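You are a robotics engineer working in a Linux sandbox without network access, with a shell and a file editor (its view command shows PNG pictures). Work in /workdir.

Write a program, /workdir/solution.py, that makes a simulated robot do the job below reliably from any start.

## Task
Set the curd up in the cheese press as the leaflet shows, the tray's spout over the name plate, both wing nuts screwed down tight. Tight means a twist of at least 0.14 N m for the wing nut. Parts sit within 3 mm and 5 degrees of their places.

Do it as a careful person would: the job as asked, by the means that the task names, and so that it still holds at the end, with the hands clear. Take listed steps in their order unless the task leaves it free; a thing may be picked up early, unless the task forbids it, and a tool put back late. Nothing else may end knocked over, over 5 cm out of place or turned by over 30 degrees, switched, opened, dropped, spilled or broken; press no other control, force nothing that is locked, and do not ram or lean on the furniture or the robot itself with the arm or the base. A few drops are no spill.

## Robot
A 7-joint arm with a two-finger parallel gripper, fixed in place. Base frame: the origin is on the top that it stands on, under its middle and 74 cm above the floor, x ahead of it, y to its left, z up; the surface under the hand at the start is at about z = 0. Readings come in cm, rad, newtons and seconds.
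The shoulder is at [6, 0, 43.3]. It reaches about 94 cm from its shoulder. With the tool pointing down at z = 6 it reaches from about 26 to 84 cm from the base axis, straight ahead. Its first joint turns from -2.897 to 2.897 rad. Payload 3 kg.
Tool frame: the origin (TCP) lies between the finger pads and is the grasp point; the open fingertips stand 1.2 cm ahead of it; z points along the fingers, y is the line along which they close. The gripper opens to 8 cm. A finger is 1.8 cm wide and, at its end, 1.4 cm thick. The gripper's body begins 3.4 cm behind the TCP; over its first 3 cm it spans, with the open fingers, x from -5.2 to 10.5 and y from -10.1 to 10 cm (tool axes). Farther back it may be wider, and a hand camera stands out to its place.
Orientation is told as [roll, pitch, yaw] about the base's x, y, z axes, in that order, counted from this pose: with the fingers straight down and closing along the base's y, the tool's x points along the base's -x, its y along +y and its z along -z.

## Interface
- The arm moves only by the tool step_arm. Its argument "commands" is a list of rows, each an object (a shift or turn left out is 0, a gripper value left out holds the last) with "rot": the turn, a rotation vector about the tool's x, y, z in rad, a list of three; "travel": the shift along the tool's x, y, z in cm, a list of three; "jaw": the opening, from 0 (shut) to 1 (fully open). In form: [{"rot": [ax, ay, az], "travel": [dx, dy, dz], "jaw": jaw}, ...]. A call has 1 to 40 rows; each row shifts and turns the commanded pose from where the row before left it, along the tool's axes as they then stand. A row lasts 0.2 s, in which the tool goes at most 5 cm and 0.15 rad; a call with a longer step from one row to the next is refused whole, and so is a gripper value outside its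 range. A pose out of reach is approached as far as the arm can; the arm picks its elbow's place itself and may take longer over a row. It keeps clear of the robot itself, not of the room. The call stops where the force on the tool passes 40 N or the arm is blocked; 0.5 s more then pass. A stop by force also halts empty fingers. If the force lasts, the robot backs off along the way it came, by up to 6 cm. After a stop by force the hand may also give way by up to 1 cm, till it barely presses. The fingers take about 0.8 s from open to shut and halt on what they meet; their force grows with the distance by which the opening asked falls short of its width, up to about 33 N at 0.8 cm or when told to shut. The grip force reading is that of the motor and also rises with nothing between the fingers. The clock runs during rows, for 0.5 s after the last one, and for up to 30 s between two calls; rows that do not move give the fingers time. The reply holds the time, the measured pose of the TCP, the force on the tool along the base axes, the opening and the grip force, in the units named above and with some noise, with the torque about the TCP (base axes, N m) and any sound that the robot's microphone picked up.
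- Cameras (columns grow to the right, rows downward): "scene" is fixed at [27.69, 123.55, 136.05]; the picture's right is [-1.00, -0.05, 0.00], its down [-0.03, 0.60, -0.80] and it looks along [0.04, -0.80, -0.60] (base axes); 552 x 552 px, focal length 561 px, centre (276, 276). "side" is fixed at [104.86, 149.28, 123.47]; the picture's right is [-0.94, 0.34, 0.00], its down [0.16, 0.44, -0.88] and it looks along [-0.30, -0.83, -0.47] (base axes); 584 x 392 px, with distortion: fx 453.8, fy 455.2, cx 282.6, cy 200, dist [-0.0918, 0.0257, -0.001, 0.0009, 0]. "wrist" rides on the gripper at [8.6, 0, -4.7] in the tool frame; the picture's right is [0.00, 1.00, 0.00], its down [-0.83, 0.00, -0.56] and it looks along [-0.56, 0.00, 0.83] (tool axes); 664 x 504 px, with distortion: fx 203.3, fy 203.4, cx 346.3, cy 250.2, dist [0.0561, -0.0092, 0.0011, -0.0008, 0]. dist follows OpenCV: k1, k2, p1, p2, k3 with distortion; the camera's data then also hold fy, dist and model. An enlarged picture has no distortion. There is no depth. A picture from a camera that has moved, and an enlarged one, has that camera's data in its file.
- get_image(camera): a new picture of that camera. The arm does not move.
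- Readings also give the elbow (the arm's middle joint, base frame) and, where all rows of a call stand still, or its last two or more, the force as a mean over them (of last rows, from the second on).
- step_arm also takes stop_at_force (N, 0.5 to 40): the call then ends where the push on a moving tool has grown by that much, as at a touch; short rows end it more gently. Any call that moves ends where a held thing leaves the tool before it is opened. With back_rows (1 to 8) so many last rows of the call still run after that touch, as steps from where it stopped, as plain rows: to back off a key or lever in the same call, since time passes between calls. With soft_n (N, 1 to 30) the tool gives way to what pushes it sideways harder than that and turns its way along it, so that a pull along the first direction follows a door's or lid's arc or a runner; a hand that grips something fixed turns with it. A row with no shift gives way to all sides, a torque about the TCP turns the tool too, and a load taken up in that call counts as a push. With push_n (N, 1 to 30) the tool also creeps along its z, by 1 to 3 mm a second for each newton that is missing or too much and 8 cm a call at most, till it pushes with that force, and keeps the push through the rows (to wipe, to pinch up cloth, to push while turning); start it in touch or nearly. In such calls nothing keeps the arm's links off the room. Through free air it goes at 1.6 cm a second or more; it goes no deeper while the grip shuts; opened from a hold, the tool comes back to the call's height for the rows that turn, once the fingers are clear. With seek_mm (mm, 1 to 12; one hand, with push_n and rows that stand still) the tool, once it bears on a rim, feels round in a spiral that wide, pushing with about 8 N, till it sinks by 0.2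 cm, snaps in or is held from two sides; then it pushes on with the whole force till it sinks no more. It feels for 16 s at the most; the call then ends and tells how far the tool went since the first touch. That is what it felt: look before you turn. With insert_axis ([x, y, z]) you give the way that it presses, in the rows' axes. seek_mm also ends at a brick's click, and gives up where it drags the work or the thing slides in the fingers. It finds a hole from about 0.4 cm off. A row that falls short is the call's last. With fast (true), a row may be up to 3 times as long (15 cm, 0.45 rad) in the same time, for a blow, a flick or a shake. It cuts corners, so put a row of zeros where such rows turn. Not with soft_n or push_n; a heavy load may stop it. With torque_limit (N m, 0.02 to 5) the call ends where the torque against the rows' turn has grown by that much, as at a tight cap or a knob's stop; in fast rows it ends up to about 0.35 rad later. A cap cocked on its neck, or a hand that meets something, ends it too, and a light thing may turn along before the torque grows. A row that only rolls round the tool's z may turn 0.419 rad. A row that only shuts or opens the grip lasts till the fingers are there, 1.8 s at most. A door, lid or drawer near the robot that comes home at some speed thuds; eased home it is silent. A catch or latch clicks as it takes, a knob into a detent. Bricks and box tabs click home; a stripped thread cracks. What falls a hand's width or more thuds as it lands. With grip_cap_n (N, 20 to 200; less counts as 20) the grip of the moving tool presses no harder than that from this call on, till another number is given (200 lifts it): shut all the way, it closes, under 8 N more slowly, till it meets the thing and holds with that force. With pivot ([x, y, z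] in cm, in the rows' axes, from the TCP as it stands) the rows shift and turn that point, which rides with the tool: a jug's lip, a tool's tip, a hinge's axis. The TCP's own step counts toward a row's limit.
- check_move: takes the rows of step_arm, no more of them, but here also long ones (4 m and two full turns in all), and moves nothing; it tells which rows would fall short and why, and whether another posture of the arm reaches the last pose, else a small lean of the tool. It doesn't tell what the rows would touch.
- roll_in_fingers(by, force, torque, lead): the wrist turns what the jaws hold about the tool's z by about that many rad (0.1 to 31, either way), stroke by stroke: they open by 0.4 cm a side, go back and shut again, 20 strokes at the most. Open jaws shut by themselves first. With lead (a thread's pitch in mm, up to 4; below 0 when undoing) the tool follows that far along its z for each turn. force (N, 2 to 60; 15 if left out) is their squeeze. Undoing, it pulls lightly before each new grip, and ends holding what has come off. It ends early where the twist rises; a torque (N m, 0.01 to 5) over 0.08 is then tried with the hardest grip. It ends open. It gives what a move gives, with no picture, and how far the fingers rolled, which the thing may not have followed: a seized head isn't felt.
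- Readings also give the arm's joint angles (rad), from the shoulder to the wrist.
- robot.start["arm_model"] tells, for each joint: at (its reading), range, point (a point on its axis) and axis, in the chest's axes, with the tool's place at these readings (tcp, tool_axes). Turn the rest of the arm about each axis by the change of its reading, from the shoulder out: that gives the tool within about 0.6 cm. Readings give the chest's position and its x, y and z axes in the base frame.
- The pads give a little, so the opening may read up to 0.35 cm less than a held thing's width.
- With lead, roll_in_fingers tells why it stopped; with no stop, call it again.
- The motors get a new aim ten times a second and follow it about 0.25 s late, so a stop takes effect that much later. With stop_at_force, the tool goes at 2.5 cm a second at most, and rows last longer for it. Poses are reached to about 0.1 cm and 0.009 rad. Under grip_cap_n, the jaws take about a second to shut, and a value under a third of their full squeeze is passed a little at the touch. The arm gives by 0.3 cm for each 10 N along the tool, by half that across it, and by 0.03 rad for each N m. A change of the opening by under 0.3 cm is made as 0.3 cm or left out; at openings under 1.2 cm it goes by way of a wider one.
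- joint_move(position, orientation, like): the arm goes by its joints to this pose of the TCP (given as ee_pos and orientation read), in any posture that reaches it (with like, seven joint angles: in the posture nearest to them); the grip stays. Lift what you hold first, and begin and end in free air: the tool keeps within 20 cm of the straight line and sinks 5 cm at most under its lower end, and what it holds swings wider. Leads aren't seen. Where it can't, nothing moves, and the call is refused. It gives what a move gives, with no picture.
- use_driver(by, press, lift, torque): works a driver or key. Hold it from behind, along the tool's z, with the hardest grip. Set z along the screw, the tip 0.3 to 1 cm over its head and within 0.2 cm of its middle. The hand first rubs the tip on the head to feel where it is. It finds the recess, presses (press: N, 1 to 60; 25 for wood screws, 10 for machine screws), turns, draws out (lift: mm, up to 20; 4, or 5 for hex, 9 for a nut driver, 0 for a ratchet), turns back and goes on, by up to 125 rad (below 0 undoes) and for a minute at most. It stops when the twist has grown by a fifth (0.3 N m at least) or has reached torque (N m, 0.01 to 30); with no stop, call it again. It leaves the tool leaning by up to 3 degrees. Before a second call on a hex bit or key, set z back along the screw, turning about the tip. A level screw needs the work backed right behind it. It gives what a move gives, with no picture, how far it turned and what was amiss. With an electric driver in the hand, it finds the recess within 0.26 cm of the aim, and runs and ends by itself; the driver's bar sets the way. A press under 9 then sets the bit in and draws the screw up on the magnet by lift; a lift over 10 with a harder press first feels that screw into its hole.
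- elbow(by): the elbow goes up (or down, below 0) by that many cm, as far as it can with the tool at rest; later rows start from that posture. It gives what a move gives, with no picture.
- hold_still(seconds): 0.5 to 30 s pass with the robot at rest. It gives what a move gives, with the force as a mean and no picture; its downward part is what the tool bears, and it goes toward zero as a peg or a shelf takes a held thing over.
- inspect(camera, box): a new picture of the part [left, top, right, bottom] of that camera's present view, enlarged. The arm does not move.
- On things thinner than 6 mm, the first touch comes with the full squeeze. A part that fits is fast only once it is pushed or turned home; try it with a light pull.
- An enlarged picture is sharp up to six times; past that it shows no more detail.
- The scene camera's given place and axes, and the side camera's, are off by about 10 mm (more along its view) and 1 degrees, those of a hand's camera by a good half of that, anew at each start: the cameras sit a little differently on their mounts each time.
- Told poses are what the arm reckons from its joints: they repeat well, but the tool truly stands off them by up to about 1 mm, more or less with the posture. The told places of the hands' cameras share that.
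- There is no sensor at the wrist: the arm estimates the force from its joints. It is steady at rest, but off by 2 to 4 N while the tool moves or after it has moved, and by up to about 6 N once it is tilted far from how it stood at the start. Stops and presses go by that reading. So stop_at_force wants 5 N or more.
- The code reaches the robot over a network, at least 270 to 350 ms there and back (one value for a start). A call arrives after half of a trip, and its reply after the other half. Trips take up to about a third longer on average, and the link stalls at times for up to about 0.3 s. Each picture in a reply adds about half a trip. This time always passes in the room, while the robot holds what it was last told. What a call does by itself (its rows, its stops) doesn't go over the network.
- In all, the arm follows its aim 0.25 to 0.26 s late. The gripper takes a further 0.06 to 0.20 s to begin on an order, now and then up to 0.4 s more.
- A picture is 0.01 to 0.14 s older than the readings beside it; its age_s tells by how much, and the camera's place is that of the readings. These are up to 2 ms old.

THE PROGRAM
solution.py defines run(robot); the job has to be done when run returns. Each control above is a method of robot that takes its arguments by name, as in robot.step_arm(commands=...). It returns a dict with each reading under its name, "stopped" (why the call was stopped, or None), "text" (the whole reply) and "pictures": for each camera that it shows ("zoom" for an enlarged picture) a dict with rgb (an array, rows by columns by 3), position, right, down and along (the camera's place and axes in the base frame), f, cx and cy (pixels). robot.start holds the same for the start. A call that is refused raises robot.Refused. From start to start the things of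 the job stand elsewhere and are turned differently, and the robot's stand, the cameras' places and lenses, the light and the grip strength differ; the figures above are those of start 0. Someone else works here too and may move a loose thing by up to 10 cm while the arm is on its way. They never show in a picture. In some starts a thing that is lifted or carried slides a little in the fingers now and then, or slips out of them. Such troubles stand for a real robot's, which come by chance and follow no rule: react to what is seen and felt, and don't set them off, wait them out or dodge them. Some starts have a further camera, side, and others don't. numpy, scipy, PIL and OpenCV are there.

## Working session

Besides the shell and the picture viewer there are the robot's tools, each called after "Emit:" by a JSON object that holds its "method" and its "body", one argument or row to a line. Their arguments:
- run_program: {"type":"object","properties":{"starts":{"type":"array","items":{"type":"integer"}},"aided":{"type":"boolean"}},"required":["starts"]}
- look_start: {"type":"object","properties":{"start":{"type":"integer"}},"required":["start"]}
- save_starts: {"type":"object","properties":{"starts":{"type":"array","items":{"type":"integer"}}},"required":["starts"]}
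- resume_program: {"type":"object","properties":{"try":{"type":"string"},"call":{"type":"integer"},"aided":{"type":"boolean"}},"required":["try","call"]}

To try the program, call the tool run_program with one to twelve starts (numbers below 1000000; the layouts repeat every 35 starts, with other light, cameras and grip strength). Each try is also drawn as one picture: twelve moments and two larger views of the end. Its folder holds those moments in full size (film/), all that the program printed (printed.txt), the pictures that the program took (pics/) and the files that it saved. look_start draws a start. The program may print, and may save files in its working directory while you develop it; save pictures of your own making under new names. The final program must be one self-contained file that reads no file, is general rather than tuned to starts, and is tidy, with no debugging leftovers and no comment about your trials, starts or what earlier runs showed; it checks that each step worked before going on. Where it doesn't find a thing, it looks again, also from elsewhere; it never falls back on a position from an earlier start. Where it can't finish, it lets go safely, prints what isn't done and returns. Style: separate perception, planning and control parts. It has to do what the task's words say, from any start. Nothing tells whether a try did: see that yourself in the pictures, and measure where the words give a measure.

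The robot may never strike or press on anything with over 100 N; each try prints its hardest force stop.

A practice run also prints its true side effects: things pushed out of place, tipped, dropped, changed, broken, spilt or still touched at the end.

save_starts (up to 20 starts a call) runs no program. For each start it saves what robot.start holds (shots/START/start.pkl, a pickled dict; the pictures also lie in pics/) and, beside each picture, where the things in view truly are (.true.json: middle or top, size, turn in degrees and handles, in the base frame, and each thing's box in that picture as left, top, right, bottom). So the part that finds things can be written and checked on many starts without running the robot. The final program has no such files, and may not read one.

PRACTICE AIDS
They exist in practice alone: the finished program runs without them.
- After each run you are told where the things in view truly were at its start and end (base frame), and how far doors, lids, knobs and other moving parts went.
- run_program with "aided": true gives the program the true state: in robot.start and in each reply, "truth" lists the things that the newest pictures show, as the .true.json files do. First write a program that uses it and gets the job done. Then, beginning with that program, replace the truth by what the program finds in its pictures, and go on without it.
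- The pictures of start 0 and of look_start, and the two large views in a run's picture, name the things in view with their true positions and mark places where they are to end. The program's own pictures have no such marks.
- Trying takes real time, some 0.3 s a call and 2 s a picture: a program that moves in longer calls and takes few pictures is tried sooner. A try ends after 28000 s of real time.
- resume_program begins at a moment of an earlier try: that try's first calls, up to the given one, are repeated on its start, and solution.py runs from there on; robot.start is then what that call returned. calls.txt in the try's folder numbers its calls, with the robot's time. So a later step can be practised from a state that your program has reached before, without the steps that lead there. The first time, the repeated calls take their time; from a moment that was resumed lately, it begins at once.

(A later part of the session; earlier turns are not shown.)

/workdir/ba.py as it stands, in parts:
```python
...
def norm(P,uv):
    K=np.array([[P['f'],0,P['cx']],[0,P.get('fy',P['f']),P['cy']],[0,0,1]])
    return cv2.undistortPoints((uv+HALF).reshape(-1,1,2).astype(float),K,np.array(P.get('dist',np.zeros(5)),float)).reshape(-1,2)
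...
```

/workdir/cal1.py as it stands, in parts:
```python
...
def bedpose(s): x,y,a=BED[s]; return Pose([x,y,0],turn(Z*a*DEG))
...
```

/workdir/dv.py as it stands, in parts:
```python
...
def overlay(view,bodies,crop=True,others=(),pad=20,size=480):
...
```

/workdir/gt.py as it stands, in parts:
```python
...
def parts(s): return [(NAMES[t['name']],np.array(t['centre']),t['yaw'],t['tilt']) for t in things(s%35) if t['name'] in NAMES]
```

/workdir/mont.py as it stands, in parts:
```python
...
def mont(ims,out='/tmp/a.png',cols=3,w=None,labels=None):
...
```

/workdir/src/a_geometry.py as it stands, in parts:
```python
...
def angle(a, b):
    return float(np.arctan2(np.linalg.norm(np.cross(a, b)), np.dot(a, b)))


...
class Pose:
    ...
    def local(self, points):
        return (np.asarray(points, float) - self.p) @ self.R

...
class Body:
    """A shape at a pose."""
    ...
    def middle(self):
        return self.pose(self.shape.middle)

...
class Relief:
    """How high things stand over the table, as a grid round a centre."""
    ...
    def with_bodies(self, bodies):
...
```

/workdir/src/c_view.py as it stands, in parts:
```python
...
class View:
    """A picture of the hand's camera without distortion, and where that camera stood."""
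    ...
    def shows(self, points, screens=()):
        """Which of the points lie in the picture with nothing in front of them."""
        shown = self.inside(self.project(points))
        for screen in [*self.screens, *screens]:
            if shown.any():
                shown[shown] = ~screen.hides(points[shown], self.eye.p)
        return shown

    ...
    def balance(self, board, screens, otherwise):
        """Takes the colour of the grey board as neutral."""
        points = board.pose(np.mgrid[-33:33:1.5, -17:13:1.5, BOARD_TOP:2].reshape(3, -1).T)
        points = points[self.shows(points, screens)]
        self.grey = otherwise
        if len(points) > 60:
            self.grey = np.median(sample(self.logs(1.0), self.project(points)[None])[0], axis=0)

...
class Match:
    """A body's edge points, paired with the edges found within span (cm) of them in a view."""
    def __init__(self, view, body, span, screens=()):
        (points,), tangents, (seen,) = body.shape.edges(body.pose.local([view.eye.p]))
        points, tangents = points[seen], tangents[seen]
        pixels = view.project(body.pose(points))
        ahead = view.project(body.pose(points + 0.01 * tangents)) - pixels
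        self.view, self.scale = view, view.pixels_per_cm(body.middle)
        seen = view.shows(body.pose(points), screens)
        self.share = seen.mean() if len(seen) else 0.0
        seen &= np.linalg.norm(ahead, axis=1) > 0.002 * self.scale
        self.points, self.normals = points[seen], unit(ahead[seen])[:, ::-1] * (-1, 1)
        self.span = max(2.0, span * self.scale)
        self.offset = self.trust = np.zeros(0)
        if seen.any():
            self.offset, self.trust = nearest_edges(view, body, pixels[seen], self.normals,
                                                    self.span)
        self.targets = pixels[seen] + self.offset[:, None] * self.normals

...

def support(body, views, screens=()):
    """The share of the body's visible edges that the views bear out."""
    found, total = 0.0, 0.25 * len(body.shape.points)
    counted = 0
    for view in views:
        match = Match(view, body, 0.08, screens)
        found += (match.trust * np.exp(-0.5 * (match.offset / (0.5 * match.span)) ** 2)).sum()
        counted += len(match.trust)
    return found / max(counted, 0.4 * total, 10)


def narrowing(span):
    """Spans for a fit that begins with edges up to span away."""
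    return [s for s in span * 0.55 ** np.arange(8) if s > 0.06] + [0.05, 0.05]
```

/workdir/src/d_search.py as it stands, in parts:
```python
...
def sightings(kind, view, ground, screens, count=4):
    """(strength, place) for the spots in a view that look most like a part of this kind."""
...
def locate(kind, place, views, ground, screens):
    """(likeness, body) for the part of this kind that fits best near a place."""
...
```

```bash
cd /workdir; cat summ.py gt.py truth.py mont.py; python3 summ.py
```

```text
from truth import *
import numpy as np,pickle
for s in range(35):
    T=things(s)
    w=[t for t in T if t['name']=='cheese press bed']
    tr=[t for t in T if t['name']=='whey tray']
    d=pickle.load(open(f'shots/{s}/start.pkl','rb'))
    if w: c=np.array(w[0]['centre'][:2]); yaw=w[0]['yaw']
    else:
        yaw=tr[0]['yaw']; a=np.radians(yaw); R=np.array([[np.cos(a),-np.sin(a)],[np.sin(a),np.cos(a)]]); c=np.array(tr[0]['centre'][:2])-R@np.array([-20,6.8])
    a=np.radians(yaw); R=np.array([[np.cos(a),-np.sin(a)],[np.sin(a),np.cos(a)]])
    L=lambda t:np.round(R.T@(np.array(t['centre'][:2])-c),0).astype(int).tolist()
    o=f"{s:2d} bed{np.round(c,1).tolist()}{yaw:.0f} rob{np.round(R.T@(-c)).astype(int).tolist()} "
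    for n,k in [('whey tray','T'),('cheese mould','M'),('drained curd','C'),('follower disc','F'),('pressure block','B'),('press crossbar','X'),('press spring','S'),('wing nut','N')]:
        for t in T:
            if t['name']==n: o+=f"{k}{L(t)}".replace(' ','')+(f"t{t['tilt']}" if t['tilt'] else '')+(f"z{t['centre'][2]}" if k in'SN' else '')+' '
    print(o)
print()
for s in range(35):
    d=pickle.load(open(f'shots/{s}/start.pkl','rb'))
    w=d['pictures']['wrist']
    from scipy.spatial.transform import Rotation as Ro
    Rt=Ro.from_euler('xyz',d['orientation']).as_matrix()@np.diag([-1,1,-1])
    print(s,d['ee_pos'],d['orientation'],np.round(Rt.T@(w['position']-d['ee_pos']),1),np.round(Rt.T@w['along'],2),w['f'],len(d['pictures']),np.round(d['pictures']['scene']['position']), d['chest position'])
"""truth poses per layout (from shots and run summaries)"""
from truth import things
import numpy as np
NAMES={'whey tray':'tray','drained curd':'curd','cheese mould':'mould','follower disc':'follower','pressure block':'block','press crossbar':'crossbar','press spring':'spring','thick washer':'washer','wing nut':'nut'}
def parts(s): return [(NAMES[t['name']],np.array(t['centre']),t['yaw'],t['tilt']) for t in things(s%35) if t['name'] in NAMES]
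import json,glob,sys
def things(s):
    out=[]
    for f in sorted(glob.glob(f'/workdir/shots/{s}/pics/*.true.json')):
        for t in json.load(open(f))['things']:
            if not any(o['name']==t['name'] and o['centre']==t['centre'] for o in out): out.append(t)
    return out
if __name__=='__main__':
    for s in sys.argv[1:]:
        print('---',s)
        for t in sorted(things(s),key=lambda t:t['name']):
            print('  ',t['name'].ljust(24),t['centre'],t.get('size'),t.get('yaw'),t.get('tilt'),t.get('foot_top_z'), {k:v for k,v in t.items() if k not in('name','centre','size','yaw','tilt','foot_top_z','box','corners','own_corners')})
import sys,glob
from PIL import Image, ImageDraw
def mont(ims,out='/tmp/a.png',cols=3,w=None,labels=None):
    ims=[Image.open(i).convert('RGB') if isinstance(i,str) else Image.fromarray(i) for i in ims]
    if w:
        ims=[i.resize((w,int(i.height*w/i.width)),Image.LANCZOS) for i in ims]
    cw=max(i.width for i in ims); ch=max(i.height for i in ims)
    W=Image.new('RGB',(cols*cw,ch*((len(ims)+cols-1)//cols)))
    for k,i in enumerate(ims):
        W.paste(i,(cw*(k%cols),ch*(k//cols)))
        if labels: ImageDraw.Draw(W).text((cw*(k%cols)+3,ch*(k//cols)+3),str(labels[k]),fill=(255,255,0))
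    W.save(out)
if __name__=='__main__':
    fs=sorted(sum([glob.glob(a) for a in sys.argv[3:]],[]))
    mont(fs,cols=int(sys.argv[1]),w=int(sys.argv[2]) or None,labels=[f.split('/')[-1] for f in fs])
 0 bed[49.9, 1.8]-135 rob[37, -34] T[-20,7] M[-14,-13] C[-31,6] F[-32,-19]t19 B[3,17] X[1,-16] S[15,6]z2.6 S[21,13]z2.6 N[33,-6]t90z2.1 N[26,-8]z2.3 
 1 bed[53.3, 12.4]-135 rob[46, -29] T[-20,7] M[-18,-10] C[-31,5] F[-37,-16]t12 B[27,12] X[-9,-19]t6 S[15,5]z2.6 S[22,-4]z2.6 N[15,-19]t111z1.2 N[30,-8]t90z2.1 
 2 bed[49.9, 1.8]-135 rob[37, -34] T[-20,7] M[-17,-6] C[-32,-2] F[-23,-22] B[23,17]t90 X[2,-17] S[11,9]z2.6 S[-3,9]z2.6 N[25,-6]t90z2.1 N[34,-7]t90z2.1 
 3 bed[24.0, 46.5]-90 rob[46, -24] T[-20,7] M[-16,-17] C[-31,2] F[-26,-21]t13 B[31,11] X[2,-17] S[-3,11]z2.6 S[15,5]z2.6 N[-15,-6]t90z2.1 N[25,-7]t90z2.1 
 4 bed[53.4, 12.4]-135 rob[47, -29] T[-20,7] M[-32,2] C[-8,-12] F[-35,-12]t22 B[23,13] X[5,-18]t8 S[19,-2]z2.6 S[1,16]z1.4 N[29,-2]t90z2.0 N[32,-8]t90z2.0 
 5 bed[24.0, 46.5]-90 rob[46, -24] T[-20,7] M[-18,-7] C[-30,0] F[-25,-19]t25 B[33,18] X[4,-16] S[5,10]z2.6 S[16,-2]z2.6 N[25,7]t90z2.1 N[26,-9]z2.3 
 6 bed[34.0, 41.5]-90 rob[42, -34] T[-20,7] M[-17,-13] C[-33,-6] F[-28,-21] B[25,11] X[3,-14] S[8,10]z2.6 S[16,14]z2.6 N[29,-1]t90z2.0 N[24,-8]t90z2.0 
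 7 bed[56.9, 8.8]-135 rob[46, -34] T[-20,7] M[-16,-16] C[-33,-1] F[-37,-16] B[33,10] X[0,-14] S[-7,12]z2.6 S[9,16]t90z0.8 N[2,-18]t90z2.1 N[30,-8]t90z2.1 
 8 bed[34.0, 36.5]-90 rob[36, -34] T[-20,7] M[-18,-7] C[-33,-1] F[-34,-17] B[33,8] X[-17,-18] S[20,-3]z2.6 S[1,13]z2.6 N[3,-19]t108z1.2 N[30,-8]t90z2.1 
 9 bed[53.4, 5.3]-135 rob[42, -34] T[-20,7] M[-18,-12] C[-34,-1] F[-33,-21]t13 B[22,13] X[-3,-19]t29 S[16,5]z2.6 S[16,-3]z2.6 N[1,-15]t90z2.1 N[26,-8]z2.3 
10 bed[34.0, 36.5]-90 rob[36, -34] T[-20,7] M[-22,-6] C[-32,3] F[-38,-8] B[26,13] X[2,-14] S[22,6]z2.6 N[-11,-10]t90z2.1 N[35,-7]t79z1.0 
11 bed[29.0, 41.5]-90 rob[42, -29] T[-20,7] M[-33,6] C[-30,-3] F[-28,-22] B[30,13] X[-3,-15] S[-11,16]z1.4 S[19,6]z2.6 N[33,0]t90z2.1 N[31,-7]t90z2.1 
12 bed[49.9, 1.8]-135 rob[37, -34] T[-20,9] M[-19,-20]t14 C[-22,-5] F[-35,-15]t18 B[27,11] X[3,-12] S[2,11]z2.6 S[9,9]z2.6 N[-5,-18]t90z2.1 N[33,-7]t90z2.1 
13 bed[49.8, 8.8]-135 rob[41, -29] T[-20,7] M[-18,-11] C[-30,-4] F[-30,-15] B[32,16]t22 X[-3,-13] S[-15,-3]z2.6 S[10,12]z2.6 N[24,-7]t90z2.1 N[32,-8]t90z2.1 
14 bed[34.0, 16.5]-90 rob[16, -34] T[-20,7] M[-18,-15] C[-31,9] F[-36,-14]t17 B[28,9] X[-1,-16] S[13,11]z2.6 S[17,-4]z2.6 N[30,0]t90z2.1 N[33,-7]t90z2.1 
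15 bed[34.0, 36.5]-90 rob[36, -34] T[-20,7] M[-18,-10] C[-31,7] F[-30,-21] B[24,8] X[-2,-16] S[21,15]z1.4 S[9,16]z1.4 N[35,4]t122z1.2 N[30,-7]t90z2.1 
16 bed[34.0, 46.5]-90 rob[46, -34] T[-20,7] M[-31,6] C[-19,-8] F[-31,-16] B[30,17] X[1,-19]t34 S[-7,9]z2.6 S[2,13]z2.6 N[33,0]t90z2.1 N[28,-7]t90z2.1 
17 bed[56.9, 15.9]-135 rob[51, -29] T[-20,7] M[-20,-13] C[-36,-1]t20 F[-37,-14]t14 B[27,13] X[3,-16] S[21,-3]z2.6 S[19,16]z1.4 N[32,-3]t90z2.1 N[32,-7]t90z2.1 
18 bed[49.8, 8.8]-135 rob[41, -29] T[-19,3] M[-20,-18] C[-33,-2] F[-34,-19]t18 B[28,13] X[-2,-21] S[-13,12]z2.6 S[1,17]t90z0.8 N[29,3]t90z2.1 N[26,-8]z2.3 
19 bed[34.0, 41.5]-90 rob[42, -34] T[-20,7] M[-20,-8] C[-30,-3] F[-31,-15] B[25,14] X[0,-19]t12 S[12,11]z2.6 S[4,16]t90z0.8 N[-12,-10]t90z2.1 N[35,-8]t94z1.0 
20 bed[34.0, 16.5]-90 rob[16, -34] T[-20,7] M[-17,-19]t18 C[-19,-8] F[-36,-17]t14 B[32,11] X[0,-14] S[12,11]z2.6 S[17,11]z2.6 N[-3,-18]t66z1.2 N[26,-9]z2.3 
21 bed[29.0, 41.5]-90 rob[42, -29] T[-20,7] M[-21,-11] C[-33,7] F[-35,-10]t22 B[22,12] X[2,-18]t7 S[18,6]z2.6 S[-10,16]z1.4 N[15,-15]t90z2.0 N[26,-9]z2.3 
22 bed[17.8, 72.6]-178 rob[20, 72] T[-20,7] M[-5,8] C[-15,-6] F[0,-1] B[-23,56] X[4,35]t7 S[-32,25]t90z0.8 S[-11,45]z2.6 N[1,19]t90z2.0 N[-6,52]z2.3 
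23 bed[34.0, 41.5]-90 rob[42, -34] T[-20,7] M[-18,-10] C[-30,7] F[-33,-12] B[25,17]t90 X[-10,-21] S[-1,12]z2.6 S[6,12]z2.6 N[3,-12]t90z2.1 N[26,-9]z2.3 
24 bed[34.0, 31.5]-90 rob[31, -34] T[-20,7] M[-17,-15] C[-33,-3] F[-28,-20]t14 B[30,9] X[5,-19]t8 S[1,14]z2.6 S[17,11]z2.6 N[27,-4]t90z2.1 N[26,-9]z2.3 
25 bed[46.3, -1.8]-135 rob[31, -34] T[-20,7] M[-20,-11] C[-30,7] F[-33,-19]t23 B[32,9] X[0,-14] S[-1,9]z2.6 S[7,12]z2.6 N[9,-19]t80z1.0 N[26,-9]z2.3 
26 bed[53.4, 5.3]-135 rob[42, -34] T[-20,7] M[-16,-5] C[-27,-7] F[-29,-19]t22 B[28,12] X[-1,-17] S[0,12]z2.6 S[10,12]z2.6 N[-2,-9]t90z2.1 N[26,-8]z2.3 
27 bed[10.6, 63.1]-164 rob[28, 58] T[-20,7] M[-1,7] C[-27,-5] F[-6,-13]t18 B[-14,59] X[0,24] S[-15,47]z2.6 S[-24,41]t90z0.8 N[4,57]t84z1.0 N[4,49]z2.3 
28 bed[34.0, 36.5]-90 rob[36, -34] T[-20,7] M[-18,-15] C[-33,6] F[-31,-18] B[30,17]t90 X[-3,-18] S[5,13]z2.6 S[19,12]z2.6 N[26,-4]t90z2.1 N[26,-9]z2.3 
29 bed[29.0, 41.5]-90 rob[42, -29] T[-20,7] M[-20,-7] C[-33,1] F[-30,-15] B[32,16]t21 X[-10,-20]t28 S[11,12]z2.6 S[-4,16]t90z0.8 N[33,8]t90z2.0 N[26,-9]z2.3 
30 bed[34.0, 36.5]-90 rob[36, -34] T[-20,7] M[-21,-12] C[-30,3] F[-33,-20]t16 B[30,13] X[2,-16] S[4,13]z2.6 S[-6,12]z2.6 N[29,4]t90z2.1 N[29,-8]t90z2.1 
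31 bed[34.0, 41.5]-90 rob[42, -34] T[-20,7] M[-17,-7] C[-31,0] F[-26,-21]t13 B[26,14] X[-1,-18] S[-4,11]z2.6 S[15,-4]z2.6 N[32,-5]t90z2.0 N[26,-9]z2.3 
32 bed[29.0, 41.5]-90 rob[42, -29] T[-22,7] M[-18,-5] C[-36,-2]t22 F[-33,-19]t22 B[29,12] X[1,-19]t21 S[20,-4]z2.6 S[-4,14]z2.6 N[30,2]t90z2.1 N[29,-8]t90z2.1 
33 bed[56.9, 8.8]-135 rob[46, -34] T[-19,3] M[-16,-17] C[-33,0] F[-36,-12]t17 B[28,11] X[5,-17] S[6,16]z1.4 S[16,-3]z2.6 N[28,1]t90z2.1 N[26,-9]z2.3 
34 bed[49.8, 15.9]-135 rob[46, -24] T[-20,7] M[-19,-9] C[-33,5] F[-37,-14] B[28,14] X[-4,-17] S[21,16]z1.4 S[-8,10]z2.6 N[17,-6]t90z2.1 N[26,-8]z2.3 

0 [51.72, -1.81, 29.47] [0.0, 0.002, 0.0] [ 8.6  0.1 -4.6] [-0.56 -0.    0.83] 203.3 3 [ 28. 124. 136.] [0.01, -0.0, 43.31]
1 [27.99, 36.36, 32.98] [0.0, 0.0, 0.0] [ 8.6 -0.1 -4.6] [-0.56 -0.    0.83] 203.3 3 [ 30. 135. 132.] [-0.0, -0.01, 43.3]
2 [51.61, 21.74, 36.11] [0.0, 0.0, 0.0] [ 8.7 -0.1 -4.6] [-0.56 -0.    0.83] 203.3 3 [ -9. 118.  56.] [0.02, -0.01, 43.3]
3 [2.26, 50.53, 33.63] [0.002, 0.0, 0.0] [ 8.7 -0.  -4.7] [-0.56  0.    0.83] 203.3 3 [-90.  84.  78.] [-0.01, 0.01, 43.29]
4 [48.39, -3.57, 29.26] [0.0, 0.0, 0.002] [ 8.6  0.1 -4.6] [-0.56 -0.    0.83] 203.3 3 [ 77. 105.  63.] [0.01, -0.0, 43.29]
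5 [33.59, 35.61, 30.1] [0.0, 0.0, 0.0] [ 8.6 -0.1 -4.6] [-0.56 -0.    0.83] 203.3 3 [-85.  97. 145.] [0.0, -0.01, 43.32]
6 [19.29, 44.34, 28.07] [0.0, 0.0, 0.0] [ 8.6 -0.1 -4.7] [-0.56 -0.    0.83] 203.3 3 [ -8. 125.  76.] [0.01, -0.01, 43.28]
7 [47.32, 9.86, 29.3] [0.0, 0.0, 0.0] [ 8.7  0.1 -4.6] [-0.56  0.    0.83] 203.3 3 [ 69. 108.  66.] [0.02, -0.01, 43.3]
8 [20.04, 51.25, 30.86] [0.0, 0.0, 0.0] [ 8.5  0.  -4.6] [-0.56 -0.    0.83] 203.3 3 [-73. 122.  97.] [0.01, -0.01, 43.31]
9 [40.07, 38.29, 28.82] [0.0, 0.0, 0.0] [ 8.6  0.1 -4.6] [-0.56  0.    0.83] 203.3 3 [71. 99. 73.] [-0.0, 0.0, 43.28]
10 [-0.17, 39.71, 35.24] [0.0, 0.0, 0.0] [ 8.7 -0.  -4.6] [-0.56  0.    0.83] 203.3 3 [-28.  79. 134.] [0.01, 0.01, 43.29]
11 [42.93, 26.99, 36.21] [0.0, 0.0, 0.0] [ 8.7  0.1 -4.6] [-0.56 -0.    0.83] 203.3 3 [-49. 139. 113.] [0.0, 0.02, 43.3]
12 [51.21, 22.55, 30.73] [0.0, 0.0, 0.002] [ 8.6  0.1 -4.6] [-0.56 -0.    0.83] 203.3 3 [122.  21. 119.] [-0.0, 0.0, 43.29]
13 [48.28, 28.4, 25.99] [0.0, -0.002, 0.003] [ 8.7 -0.1 -4.7] [-0.56  0.    0.83] 203.3 3 [120.  15. 129.] [0.01, -0.01, 43.3]
14 [38.82, 31.9, 36.38] [0.0, 0.0, 0.0] [ 8.5  0.1 -4.6] [-0.56  0.    0.83] 203.3 3 [-15.  96. 156.] [0.01, -0.01, 43.31]
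15 [37.88, 30.34, 28.37] [0.0, 0.0, -0.001] [ 8.7 -0.  -4.6] [-0.56 -0.    0.83] 203.3 3 [ -1. 158.  68.] [0.0, 0.01, 43.32]
16 [14.44, 34.81, 36.68] [0.002, 0.0, 0.003] [ 8.5  0.1 -4.6] [-0.56  0.    0.83] 203.3 3 [-68. 150. 154.] [-0.0, 0.01, 43.29]
17 [44.52, 16.75, 32.51] [0.0, 0.0, 0.0] [ 8.5 -0.1 -4.6] [-0.56 -0.    0.83] 203.3 3 [ 97. 100.  65.] [-0.02, 0.02, 43.32]
18 [47.89, 7.58, 27.06] [0.0, 0.0, 0.002] [ 8.6  0.1 -4.6] [-0.56  0.    0.83] 203.3 3 [ 51. 112.  69.] [-0.01, -0.01, 43.32]
19 [23.68, 41.3, 35.09] [0.002, 0.0, 0.0] [ 8.6 -0.1 -4.6] [-0.56 -0.    0.83] 203.3 3 [-48. 117. 136.] [0.01, 0.01, 43.3]
20 [47.24, -11.06, 29.5] [0.0, 0.0, 0.0] [ 8.5  0.  -4.6] [-0.56 -0.    0.83] 203.3 3 [-63.  91. 132.] [-0.02, -0.0, 43.3]
21 [44.11, 15.0, 34.79] [0.0, 0.0, 0.0] [ 8.7 -0.  -4.6] [-0.56  0.    0.83] 203.3 3 [-45. 111. 149.] [0.01, 0.01, 43.3]
22 [-0.27, 42.73, 33.18] [-0.001, 0.0, 0.0] [ 8.5  0.  -4.6] [-0.56  0.    0.83] 203.3 3 [-21. 142. 139.] [-0.0, -0.01, 43.28]
23 [47.84, 29.12, 27.32] [0.002, -0.002, 0.0] [ 8.7  0.  -4.6] [-0.56 -0.    0.83] 203.3 3 [-27. 117.  62.] [0.0, 0.0, 43.31]
24 [50.73, 16.97, 29.09] [0.0, 0.001, 0.002] [ 8.5  0.1 -4.7] [-0.56 -0.    0.83] 203.3 3 [-77. 168.  83.] [-0.0, -0.0, 43.29]
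25 [36.82, -28.52, 26.94] [0.0, 0.0, 0.0] [ 8.5  0.1 -4.6] [-0.56 -0.    0.83] 203.3 3 [ 34. 106. 148.] [0.01, 0.02, 43.29]
26 [48.34, -4.05, 28.64] [0.0, 0.0, 0.0] [ 8.5 -0.1 -4.6] [-0.56 -0.    0.83] 203.3 3 [ 90. 136.  69.] [0.01, -0.0, 43.28]
27 [47.55, 9.9, 34.62] [-0.002, 0.0, 0.0] [ 8.5  0.1 -4.6] [-0.56 -0.    0.83] 203.3 3 [-14. 162.  68.] [0.0, 0.01, 43.3]
28 [27.27, 48.17, 31.26] [0.0, 0.0, -0.002] [ 8.5 -0.1 -4.6] [-0.56 -0.    0.83] 203.3 3 [-121.  104.  151.] [0.01, 0.01, 43.31]
29 [-5.67, 38.43, 28.24] [0.0, 0.002, -0.003] [ 8.5  0.1 -4.6] [-0.56  0.    0.83] 203.3 3 [-58. 130. 110.] [-0.01, -0.0, 43.31]
30 [31.0, 37.47, 35.88] [0.0, 0.0, -0.002] [ 8.5 -0.  -4.6] [-0.56 -0.    0.83] 203.3 3 [-25. 116.  55.] [0.02, 0.0, 43.31]
31 [16.62, 42.84, 30.81] [0.0, 0.0, 0.0] [ 8.5 -0.1 -4.6] [-0.56  0.    0.83] 203.3 3 [-63.  96.  77.] [-0.02, 0.01, 43.31]
32 [7.88, 39.78, 34.84] [-0.002, 0.002, -0.002] [ 8.6 -0.1 -4.6] [-0.56  0.    0.83] 203.3 3 [ -1. 166.  61.] [0.01, -0.01, 43.29]
33 [48.6, -6.3, 29.43] [0.0, 0.0, 0.0] [ 8.6 -0.1 -4.6] [-0.56  0.    0.83] 203.3 3 [93. 91. 73.] [-0.01, 0.01, 43.32]
34 [47.77, 8.67, 33.7] [0.0, -0.002, 0.0] [ 8.6  0.1 -4.6] [-0.56  0.    0.83] 203.3 3 [ 56. 123. 144.] [0.01, -0.01, 43.31]
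```

View /workdir/start0/pics/000_scene.png

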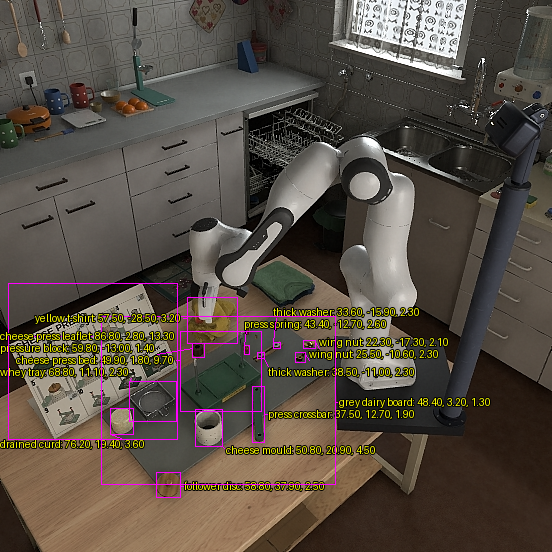

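```bash
cd /workdir; ls runs; cat cal1.py | head -40; python3 - <<'E'
import pickle
from mont import mont
L=pickle.load(open('runs/009_start12/log.pkl','rb'))
mont([l['pic']['rgb'] for l in L if l['tag'] in('over','tile','bed0')],cols=3,w=560)
E
```

```text
003_start4
004_start4
005_start4
006_start0
007_start0
008_start0
008_start14
008_start17
008_start3
009_start1
009_start12
009_start13
009_start15
009_start16
009_start17
009_start2
009_start20
009_start29
009_start32
009_start7
009_start9
from dv import *
from scipy.optimize import least_squares
BED={1:(53.38,12.37,-135),2:(49.85,1.77,-135),7:(56.92,8.84,-135),9:(53.38,5.3,-135),12:(49.85,1.77,-135),13:(49.85,8.84,-135),15:(34,36.5,-90),16:(34,46.5,-90),17:(56.92,15.91,-135),20:(34,16.5,-90),29:(29,41.5,-90),32:(29,41.5,-90)}
def bedpose(s): x,y,a=BED[s]; return Pose([x,y,0],turn(Z*a*DEG))
if __name__=='__main__':
  out={}
  for s in BED:
    L=pickle.load(open(f'runs/009_start{s}/log.pkl','rb')); B=bedpose(s); M=[]
    for l in L:
        if l['tag'] not in('bed0','bed','tile'): continue
        v=View(l['pic'],l['p'],l['width']); b=Body(PRESS,B)
        if Match(v,b,.1).share<.85: continue
        sc,b=press_at(v,B.p)
        if b.pose.R[:,0]@B.R[:,0]<0: b=Body(PRESS,b.pose@Pose(R=turn(Z*np.pi)))
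        b=fit(b,[v],narrowing(.3),slack(3,3,3,3)); 
        if support(b,[v])<.45: continue
        H,_=Match(v,b,.05).equations(b.pose,b.pose.p)
        C=np.linalg.inv(H)+np.diag([.02]*3+[.001]*3)**2
        M.append((l,v,v.eye.inv()@b.pose,np.linalg.inv(np.linalg.cholesky(C))))
    line=f'{s} n={len(M)}'
    for mode in('ee+cam','ee+ee','cam+cam'):
        def tool(l,v):
            if mode=='ee+cam': return v.tool
            if mode=='ee+ee': return Pose(l['p'],l['R'])
            return Pose(l['pic']['position'],v.eye.R)@CAMERA_IN_TOOL.inv()
        def res(x):
            return np.concatenate([W@(tool(l,v)@CAMERA_IN_TOOL.nudged(x[:6])@m).twist_from(B.nudged(x[6:])) for l,v,m,W in M]+[x[6:]/[.04,.04,.02,.001,.001,.001]])
        r=least_squares(res,least_squares(res,np.zeros(12)).x,loss='cauchy'); line+=f' | {mode} chi {np.sqrt(np.mean(r.fun**2)):.2f} {r.x[:3]} {r.x[3:6]/DEG}'
        out[s,mode]=r.x[:6]
    print(line)
  pickle.dump(out,open('cal1.pkl','wb'))
```

View /tmp/a.png

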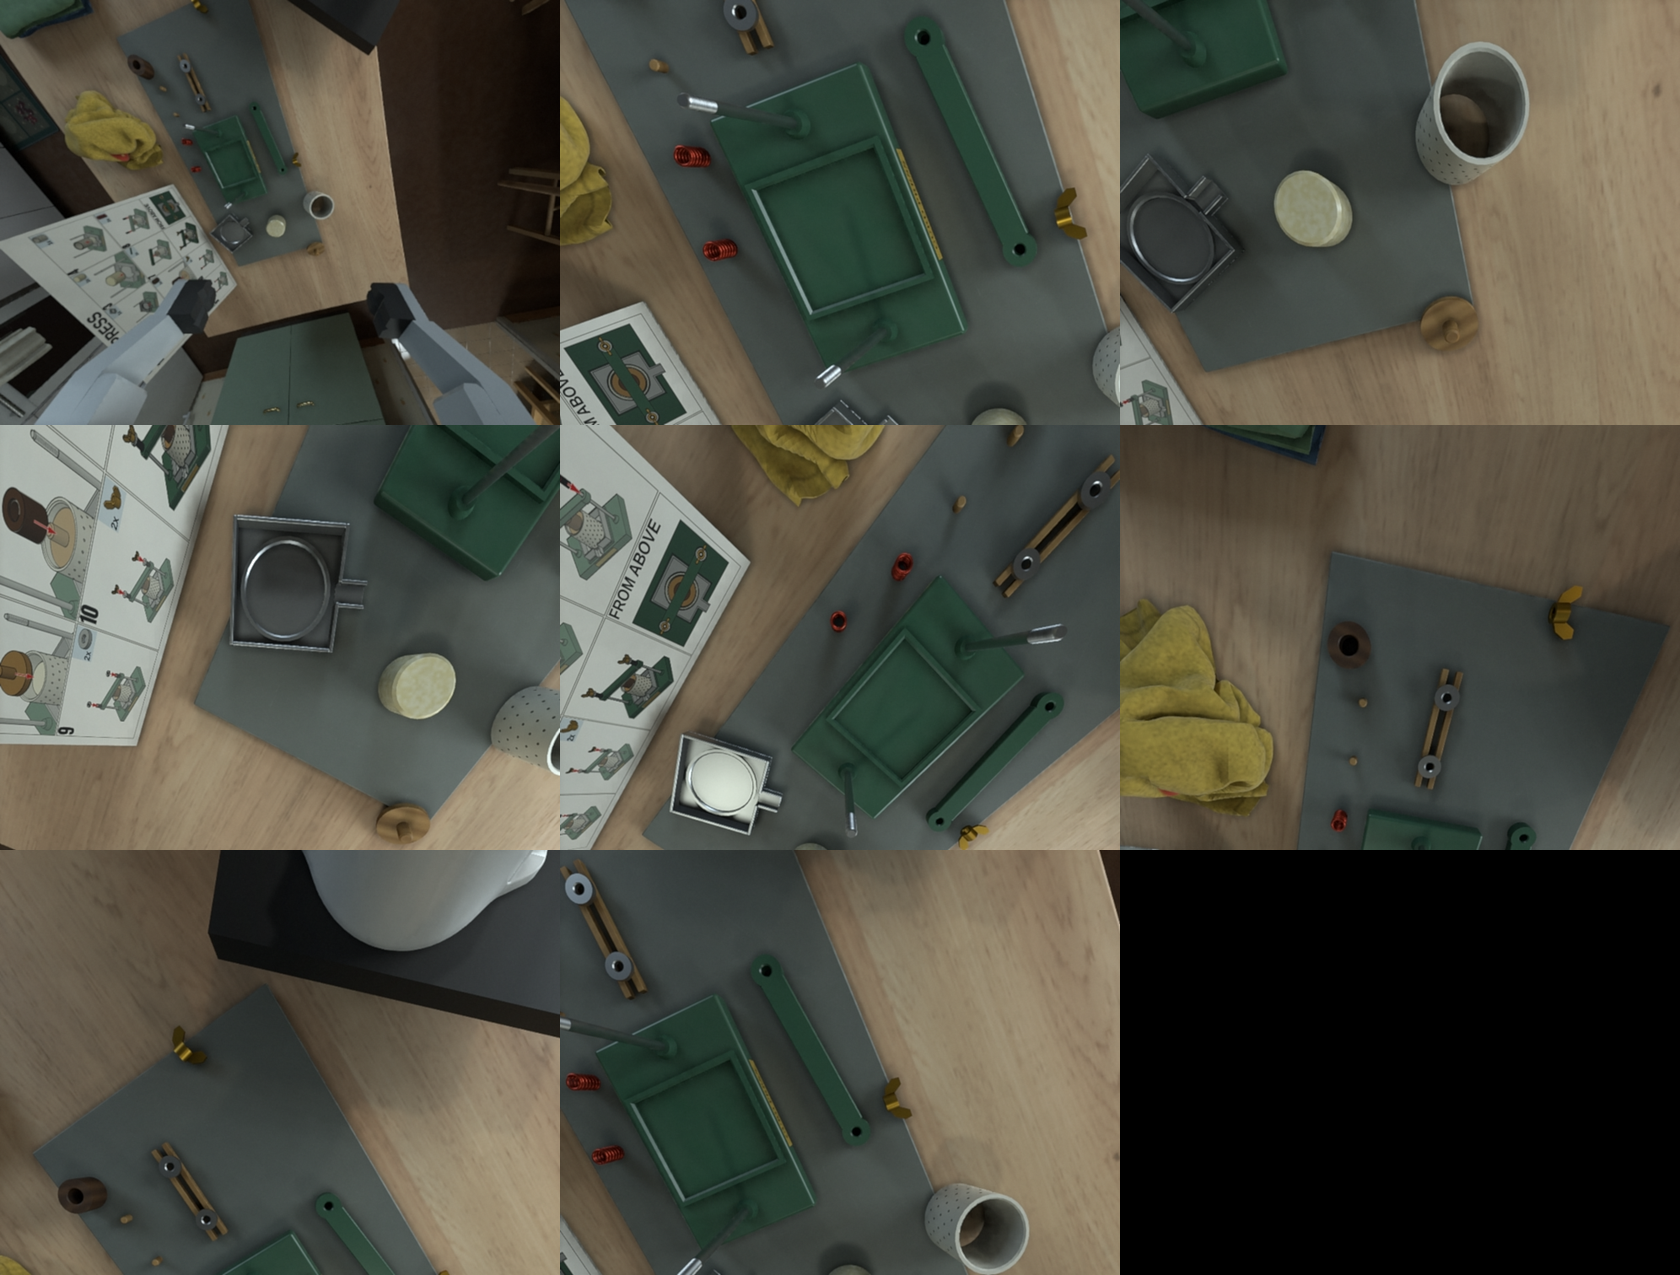

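```bash
cd /workdir; python3 - <<'E'
import re
p='src/c_view.py'; s=open(p).read()
s=s.replace('''        seen = view.shows(body.pose(points), screens)
        self.share = seen.mean() if len(seen) else 0.0
        seen &= np.linalg.norm(ahead, axis=1) > 0.002 * self.scale
''','''        seen = np.linalg.norm(ahead, axis=1) > 0.002 * self.scale
        self.facing = seen.sum()
        seen &= view.shows(body.pose(points), screens)
''')
a=s.index('def support('); b=s.index('def narrowing')
s=s[:a]+'''def support(body, views, screens=(), least_shown=0.7):
    """The share of the body's visible edges that the views bear out.

    It counts against the body if less than least_shown of its edges are visible at all.
    """
    matches = [Match(view, body, 0.08, screens) for view in views]
    found = sum((m.trust * np.exp(-0.5 * (m.offset / (0.5 * m.span)) ** 2)).sum() for m in matches)
    return found / max(sum(len(m.trust) for m in matches),
                       least_shown * np.mean([m.facing for m in matches]), 10)


'''+s[b:]
open(p,'w').write(s)
E
cat > t7.py <<'E'
from cal1 import *
from gt import parts
M=pickle.load(open('mounts.pkl','rb')); ims=[]
for s in map(int,sys.argv[2:]):
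    L=pickle.load(open(f'runs/009_start{s}/log.pkl','rb'))
    mk=lambda tag:[View(l['pic'],l['p'],8,Pose(*M[s])) for l in L if l['tag']==tag]
    V=mk('tile'); press=Body(PRESS,bedpose(s)); board=Body(BOARD,press.pose); stand=Body(ROBOT_STAND,Pose()); g=np.zeros(3)
    for v in V: v.balance(board,[press,stand],g); g=v.grey
    ground=Relief(press.pose).with_bodies([board,press]); scr=[press,stand]
    kind=[k for k,_ in LEAFLET_STEPS if sys.argv[1] in k.name][0]
    for nm,c,y,tl in parts(s):
        if nm not in kind.name: continue
        sp=sorted((x for v in V for x in sightings(kind,v,ground,scr)),key=lambda x:-x[0])
        print(s,'tilt',tl,[(round(float(a),2),round(float(np.linalg.norm(p-c)),1)) for a,p in sp[:10]])
        p=min(sp,key=lambda x:np.linalg.norm(x[1]-c))[1]; t0=time.time()
        sc,b=locate(kind,p,V,ground,scr); print('   ',round(sc,2),b.middle-c,round(angle(b.pose.axis,Z)/DEG),round(time.time()-t0,1))
        ims+=[overlay(v,[b],size=260) for v in V if v.shows(c[None],scr)[0]][:2]
mont(ims,cols=6)
E
python3 t7.py mould 7 12 20; python3 t7.py follower 1 9 17 20 12 32
```

```text
7 tilt 0 [(0.35, 41.4), (0.31, 35.1), (0.31, 37.3), (0.31, 33.8), (0.3, 38.7), (0.3, 39.4), (0.28, 33.0), (0.27, 35.2), (0.25, 35.1), (0.24, 14.3)]
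    0.64 [ 0.05 -0.02 -0.02] 0 0.3
12 tilt 14 [(0.35, 39.9), (0.31, 2.7), (0.31, 43.0), (0.3, 22.4), (0.29, 40.6), (0.29, 33.5), (0.28, 55.4), (0.27, 14.6), (0.26, 50.9), (0.26, 20.4)]
    0.31 [-0.84  0.5   0.25] 5 0.3
20 tilt 18 [(0.32, 16.7), (0.29, 8.0), (0.27, 33.1), (0.26, 32.4), (0.24, 46.9), (0.23, 39.0), (0.22, 18.0), (0.22, 10.4), (0.21, 3.0), (0.21, 43.4)]
    0.77 [ 0.02  0.05 -0.04] 19 0.4
1 tilt 12 [(0.42, 0.7), (0.35, 56.0), (0.28, 54.7), (0.27, 35.4), (0.2, 34.8), (0.19, 40.5), (0.18, 32.7), (0.16, 60.0), (0.15, 60.1), (0.15, 83.9)]
    0.61 [ 0.05 -0.3  -0.65] 0 0.2
9 tilt 13 [(0.39, 0.7), (0.2, 51.2), (0.16, 57.3), (0.16, 57.6), (0.15, 60.1), (0.14, 56.7), (0.14, 58.6), (0.12, 59.1), (0.11, 58.0), (0.09, 71.1)]
    0.53 [ 0.16 -0.49  0.51] 7 0.1
17 tilt 14 [(0.38, 1.2), (0.15, 58.7), (0.15, 58.0), (0.15, 59.3), (0.12, 58.7), (0.11, 58.1), (0.1, 58.5), (0.07, 70.7), (0.07, 29.2), (0.07, 9.2)]
    0.56 [-0.71 -0.23  0.75] 119 0.2
20 tilt 14 [(0.41, 0.7), (0.2, 36.8), (0.18, 5.9), (0.13, 56.0), (0.13, 56.5), (0.12, 58.5), (0.12, 60.1), (0.11, 33.6), (0.11, 59.9), (0.1, 59.0)]
    0.59 [ 0.36 -0.06  0.17] 138 0.2
12 tilt 18 [(0.46, 0.9), (0.42, 1.3), (0.23, 47.2), (0.18, 57.7), (0.17, 56.6), (0.15, 54.1), (0.14, 58.6), (0.14, 57.6), (0.13, 79.2), (0.13, 54.4)]
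    0.72 [-0.1   0.09 -0.14] 17 0.2
32 tilt 22 [(0.39, 1.1), (0.31, 1.6), (0.22, 53.3), (0.19, 57.5), (0.19, 1.6), (0.18, 57.4), (0.16, 55.3), (0.13, 56.6), (0.13, 57.6), (0.13, 36.7)]
    0.73 [ 0.11 -0.1  -0.21] 22 0.4
```

View /tmp/a.png

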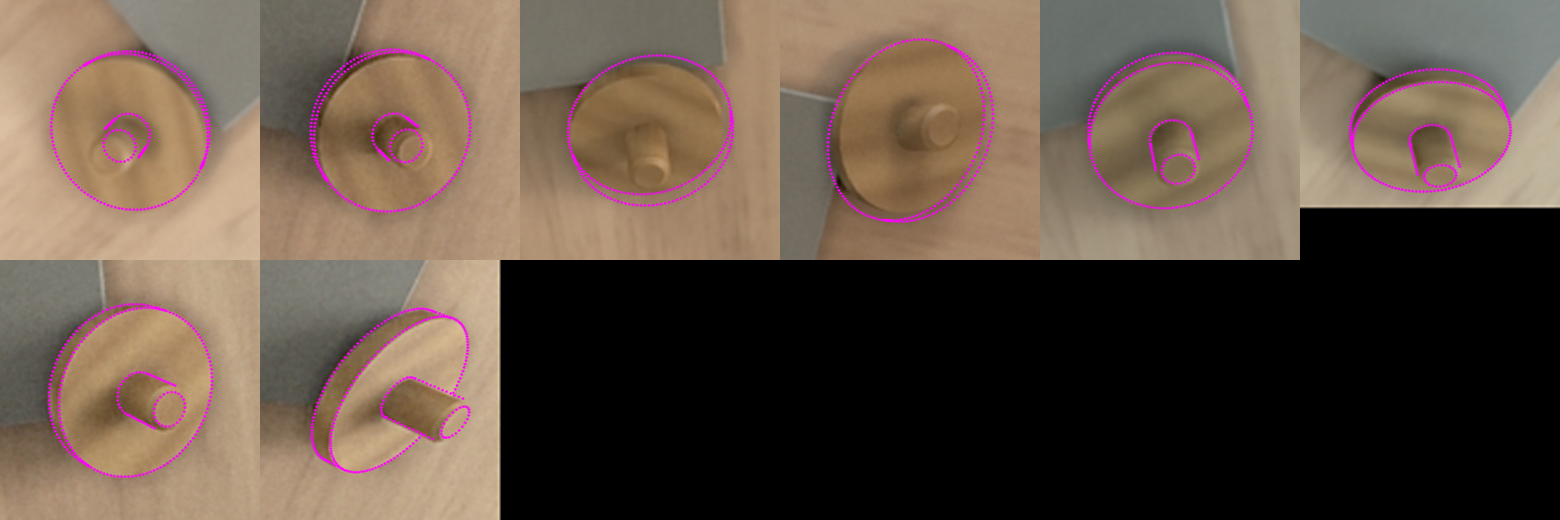

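```bash
cd /workdir; cat > t8.py <<'E'
from cal1 import *
M=pickle.load(open('mounts.pkl','rb')); W=pickle.load(open('worlds.pkl','rb')); ims=[]
for s in W:
    L=pickle.load(open(f'runs/009_start{s}/log.pkl','rb'))
    V=[View(l['pic'],l['p'],8,Pose(*M[s])) for l in L if l['tag'] in('tile','bed')]
    o=''
    for n,p,R in W[s]['parts']:
        if 'nut' in n:
            b=Body(WING_NUT,Pose(p,R)); o+=f' {bedpose(s).local(b.middle)} tilt {angle(R[:,2],Z)/DEG:.0f} roll {np.arcsin(R[2,0])/DEG:.0f} head {np.degrees(np.arctan2(*(bedpose(s).R.T@R[:,2])[1::-1])):.0f}|'
            ims+=[overlay(v,[b],size=160,pad=8) for v in V if v.shows(b.middle[None])[0]][:1]
    print(s,o)
mont(ims,cols=8)
E
python3 t8.py; python3 truth.py 1 | grep -i nut; grep -o '"name": "wing nut".\{0,700\}' shots/1/pics/*wrist*.true.json | head -c 900
```

```text
1  [30.32 -7.58  1.87] tilt 94 roll 2 head -111| [ 8.13 33.04  0.81] tilt 112 roll -3 head 7|
2  [33.37 -7.24  2.01] tilt 89 roll 3 head -78| [25.15 -5.78  1.95] tilt 83 roll 10 head 74|
7  [  2.27 -17.94   2.06] tilt 86 roll 3 head -86| [29.58 -8.15  1.86] tilt 89 roll 2 head 93|
9  [  1.28 -14.68   2.02] tilt 90 roll 3 head 87| [26.01 -8.45  2.25] tilt 0 roll -0 head -139|
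12  [ -4.59 -17.93   1.87] tilt 86 roll -7 head -91| [32.84 -7.65  1.81] tilt 88 roll -3 head -78|
13  [32.26 -7.6   1.83] tilt 93 roll 5 head -83| [23.99 -6.65  1.89] tilt 88 roll 4 head 89|
15  [29.31 -6.99  1.95] tilt 88 roll 5 head -27| [ 7.41 26.43  1.02] tilt 175 roll -4 head 33|
16  [32.52  0.49  1.88] tilt 90 roll -1 head -71| [27.7  -7.24  1.8 ] tilt 87 roll -10 head 92|
17  [32.52 -6.76  1.93] tilt 92 roll 0 head -52| [32.33 -2.85  1.79] tilt 93 roll 10 head 94|
20  [25.99 -8.58  2.06] tilt 3 roll 1 head 60| [ -2.66 -18.48   1.27] tilt 69 roll 1 head 84|
29  [33.09  8.42  1.96] tilt 83 roll 3 head 41| [26.17 -8.52  2.25] tilt 0 roll -0 head -91|
32  [30.11  1.73  1.93] tilt 92 roll 5 head 61| [29.22 -7.55  2.03] tilt 91 roll -8 head 147|
   wing nut                 [29.6, 15.5, 1.2] [4.2, 1.7, 2.1] 163.0 111 [-0.6, 3.1] {}
   wing nut                 [26.5, -3.6, 2.1] [4.2, 1.7, 2.1] -156.0 90 [1.2, 2.9] {}
"name": "wing nut", "centre": [29.6, 15.5, 1.2], "size": [4.2, 1.7, 2.1], "yaw": 163.0, "tilt": 111, "foot_top_z": [-0.6, 3.1], "box": [215, 167, 232, 192]}, {"name": "wing nut", "centre": [26.5, -3.6, 2.1], "size": [4.2, 1.7, 2.1], "yaw": -156.0, "tilt": 90, "foot_top_z": [1.2, 2.9], "box": [67, 141, 103, 170]}]}
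```

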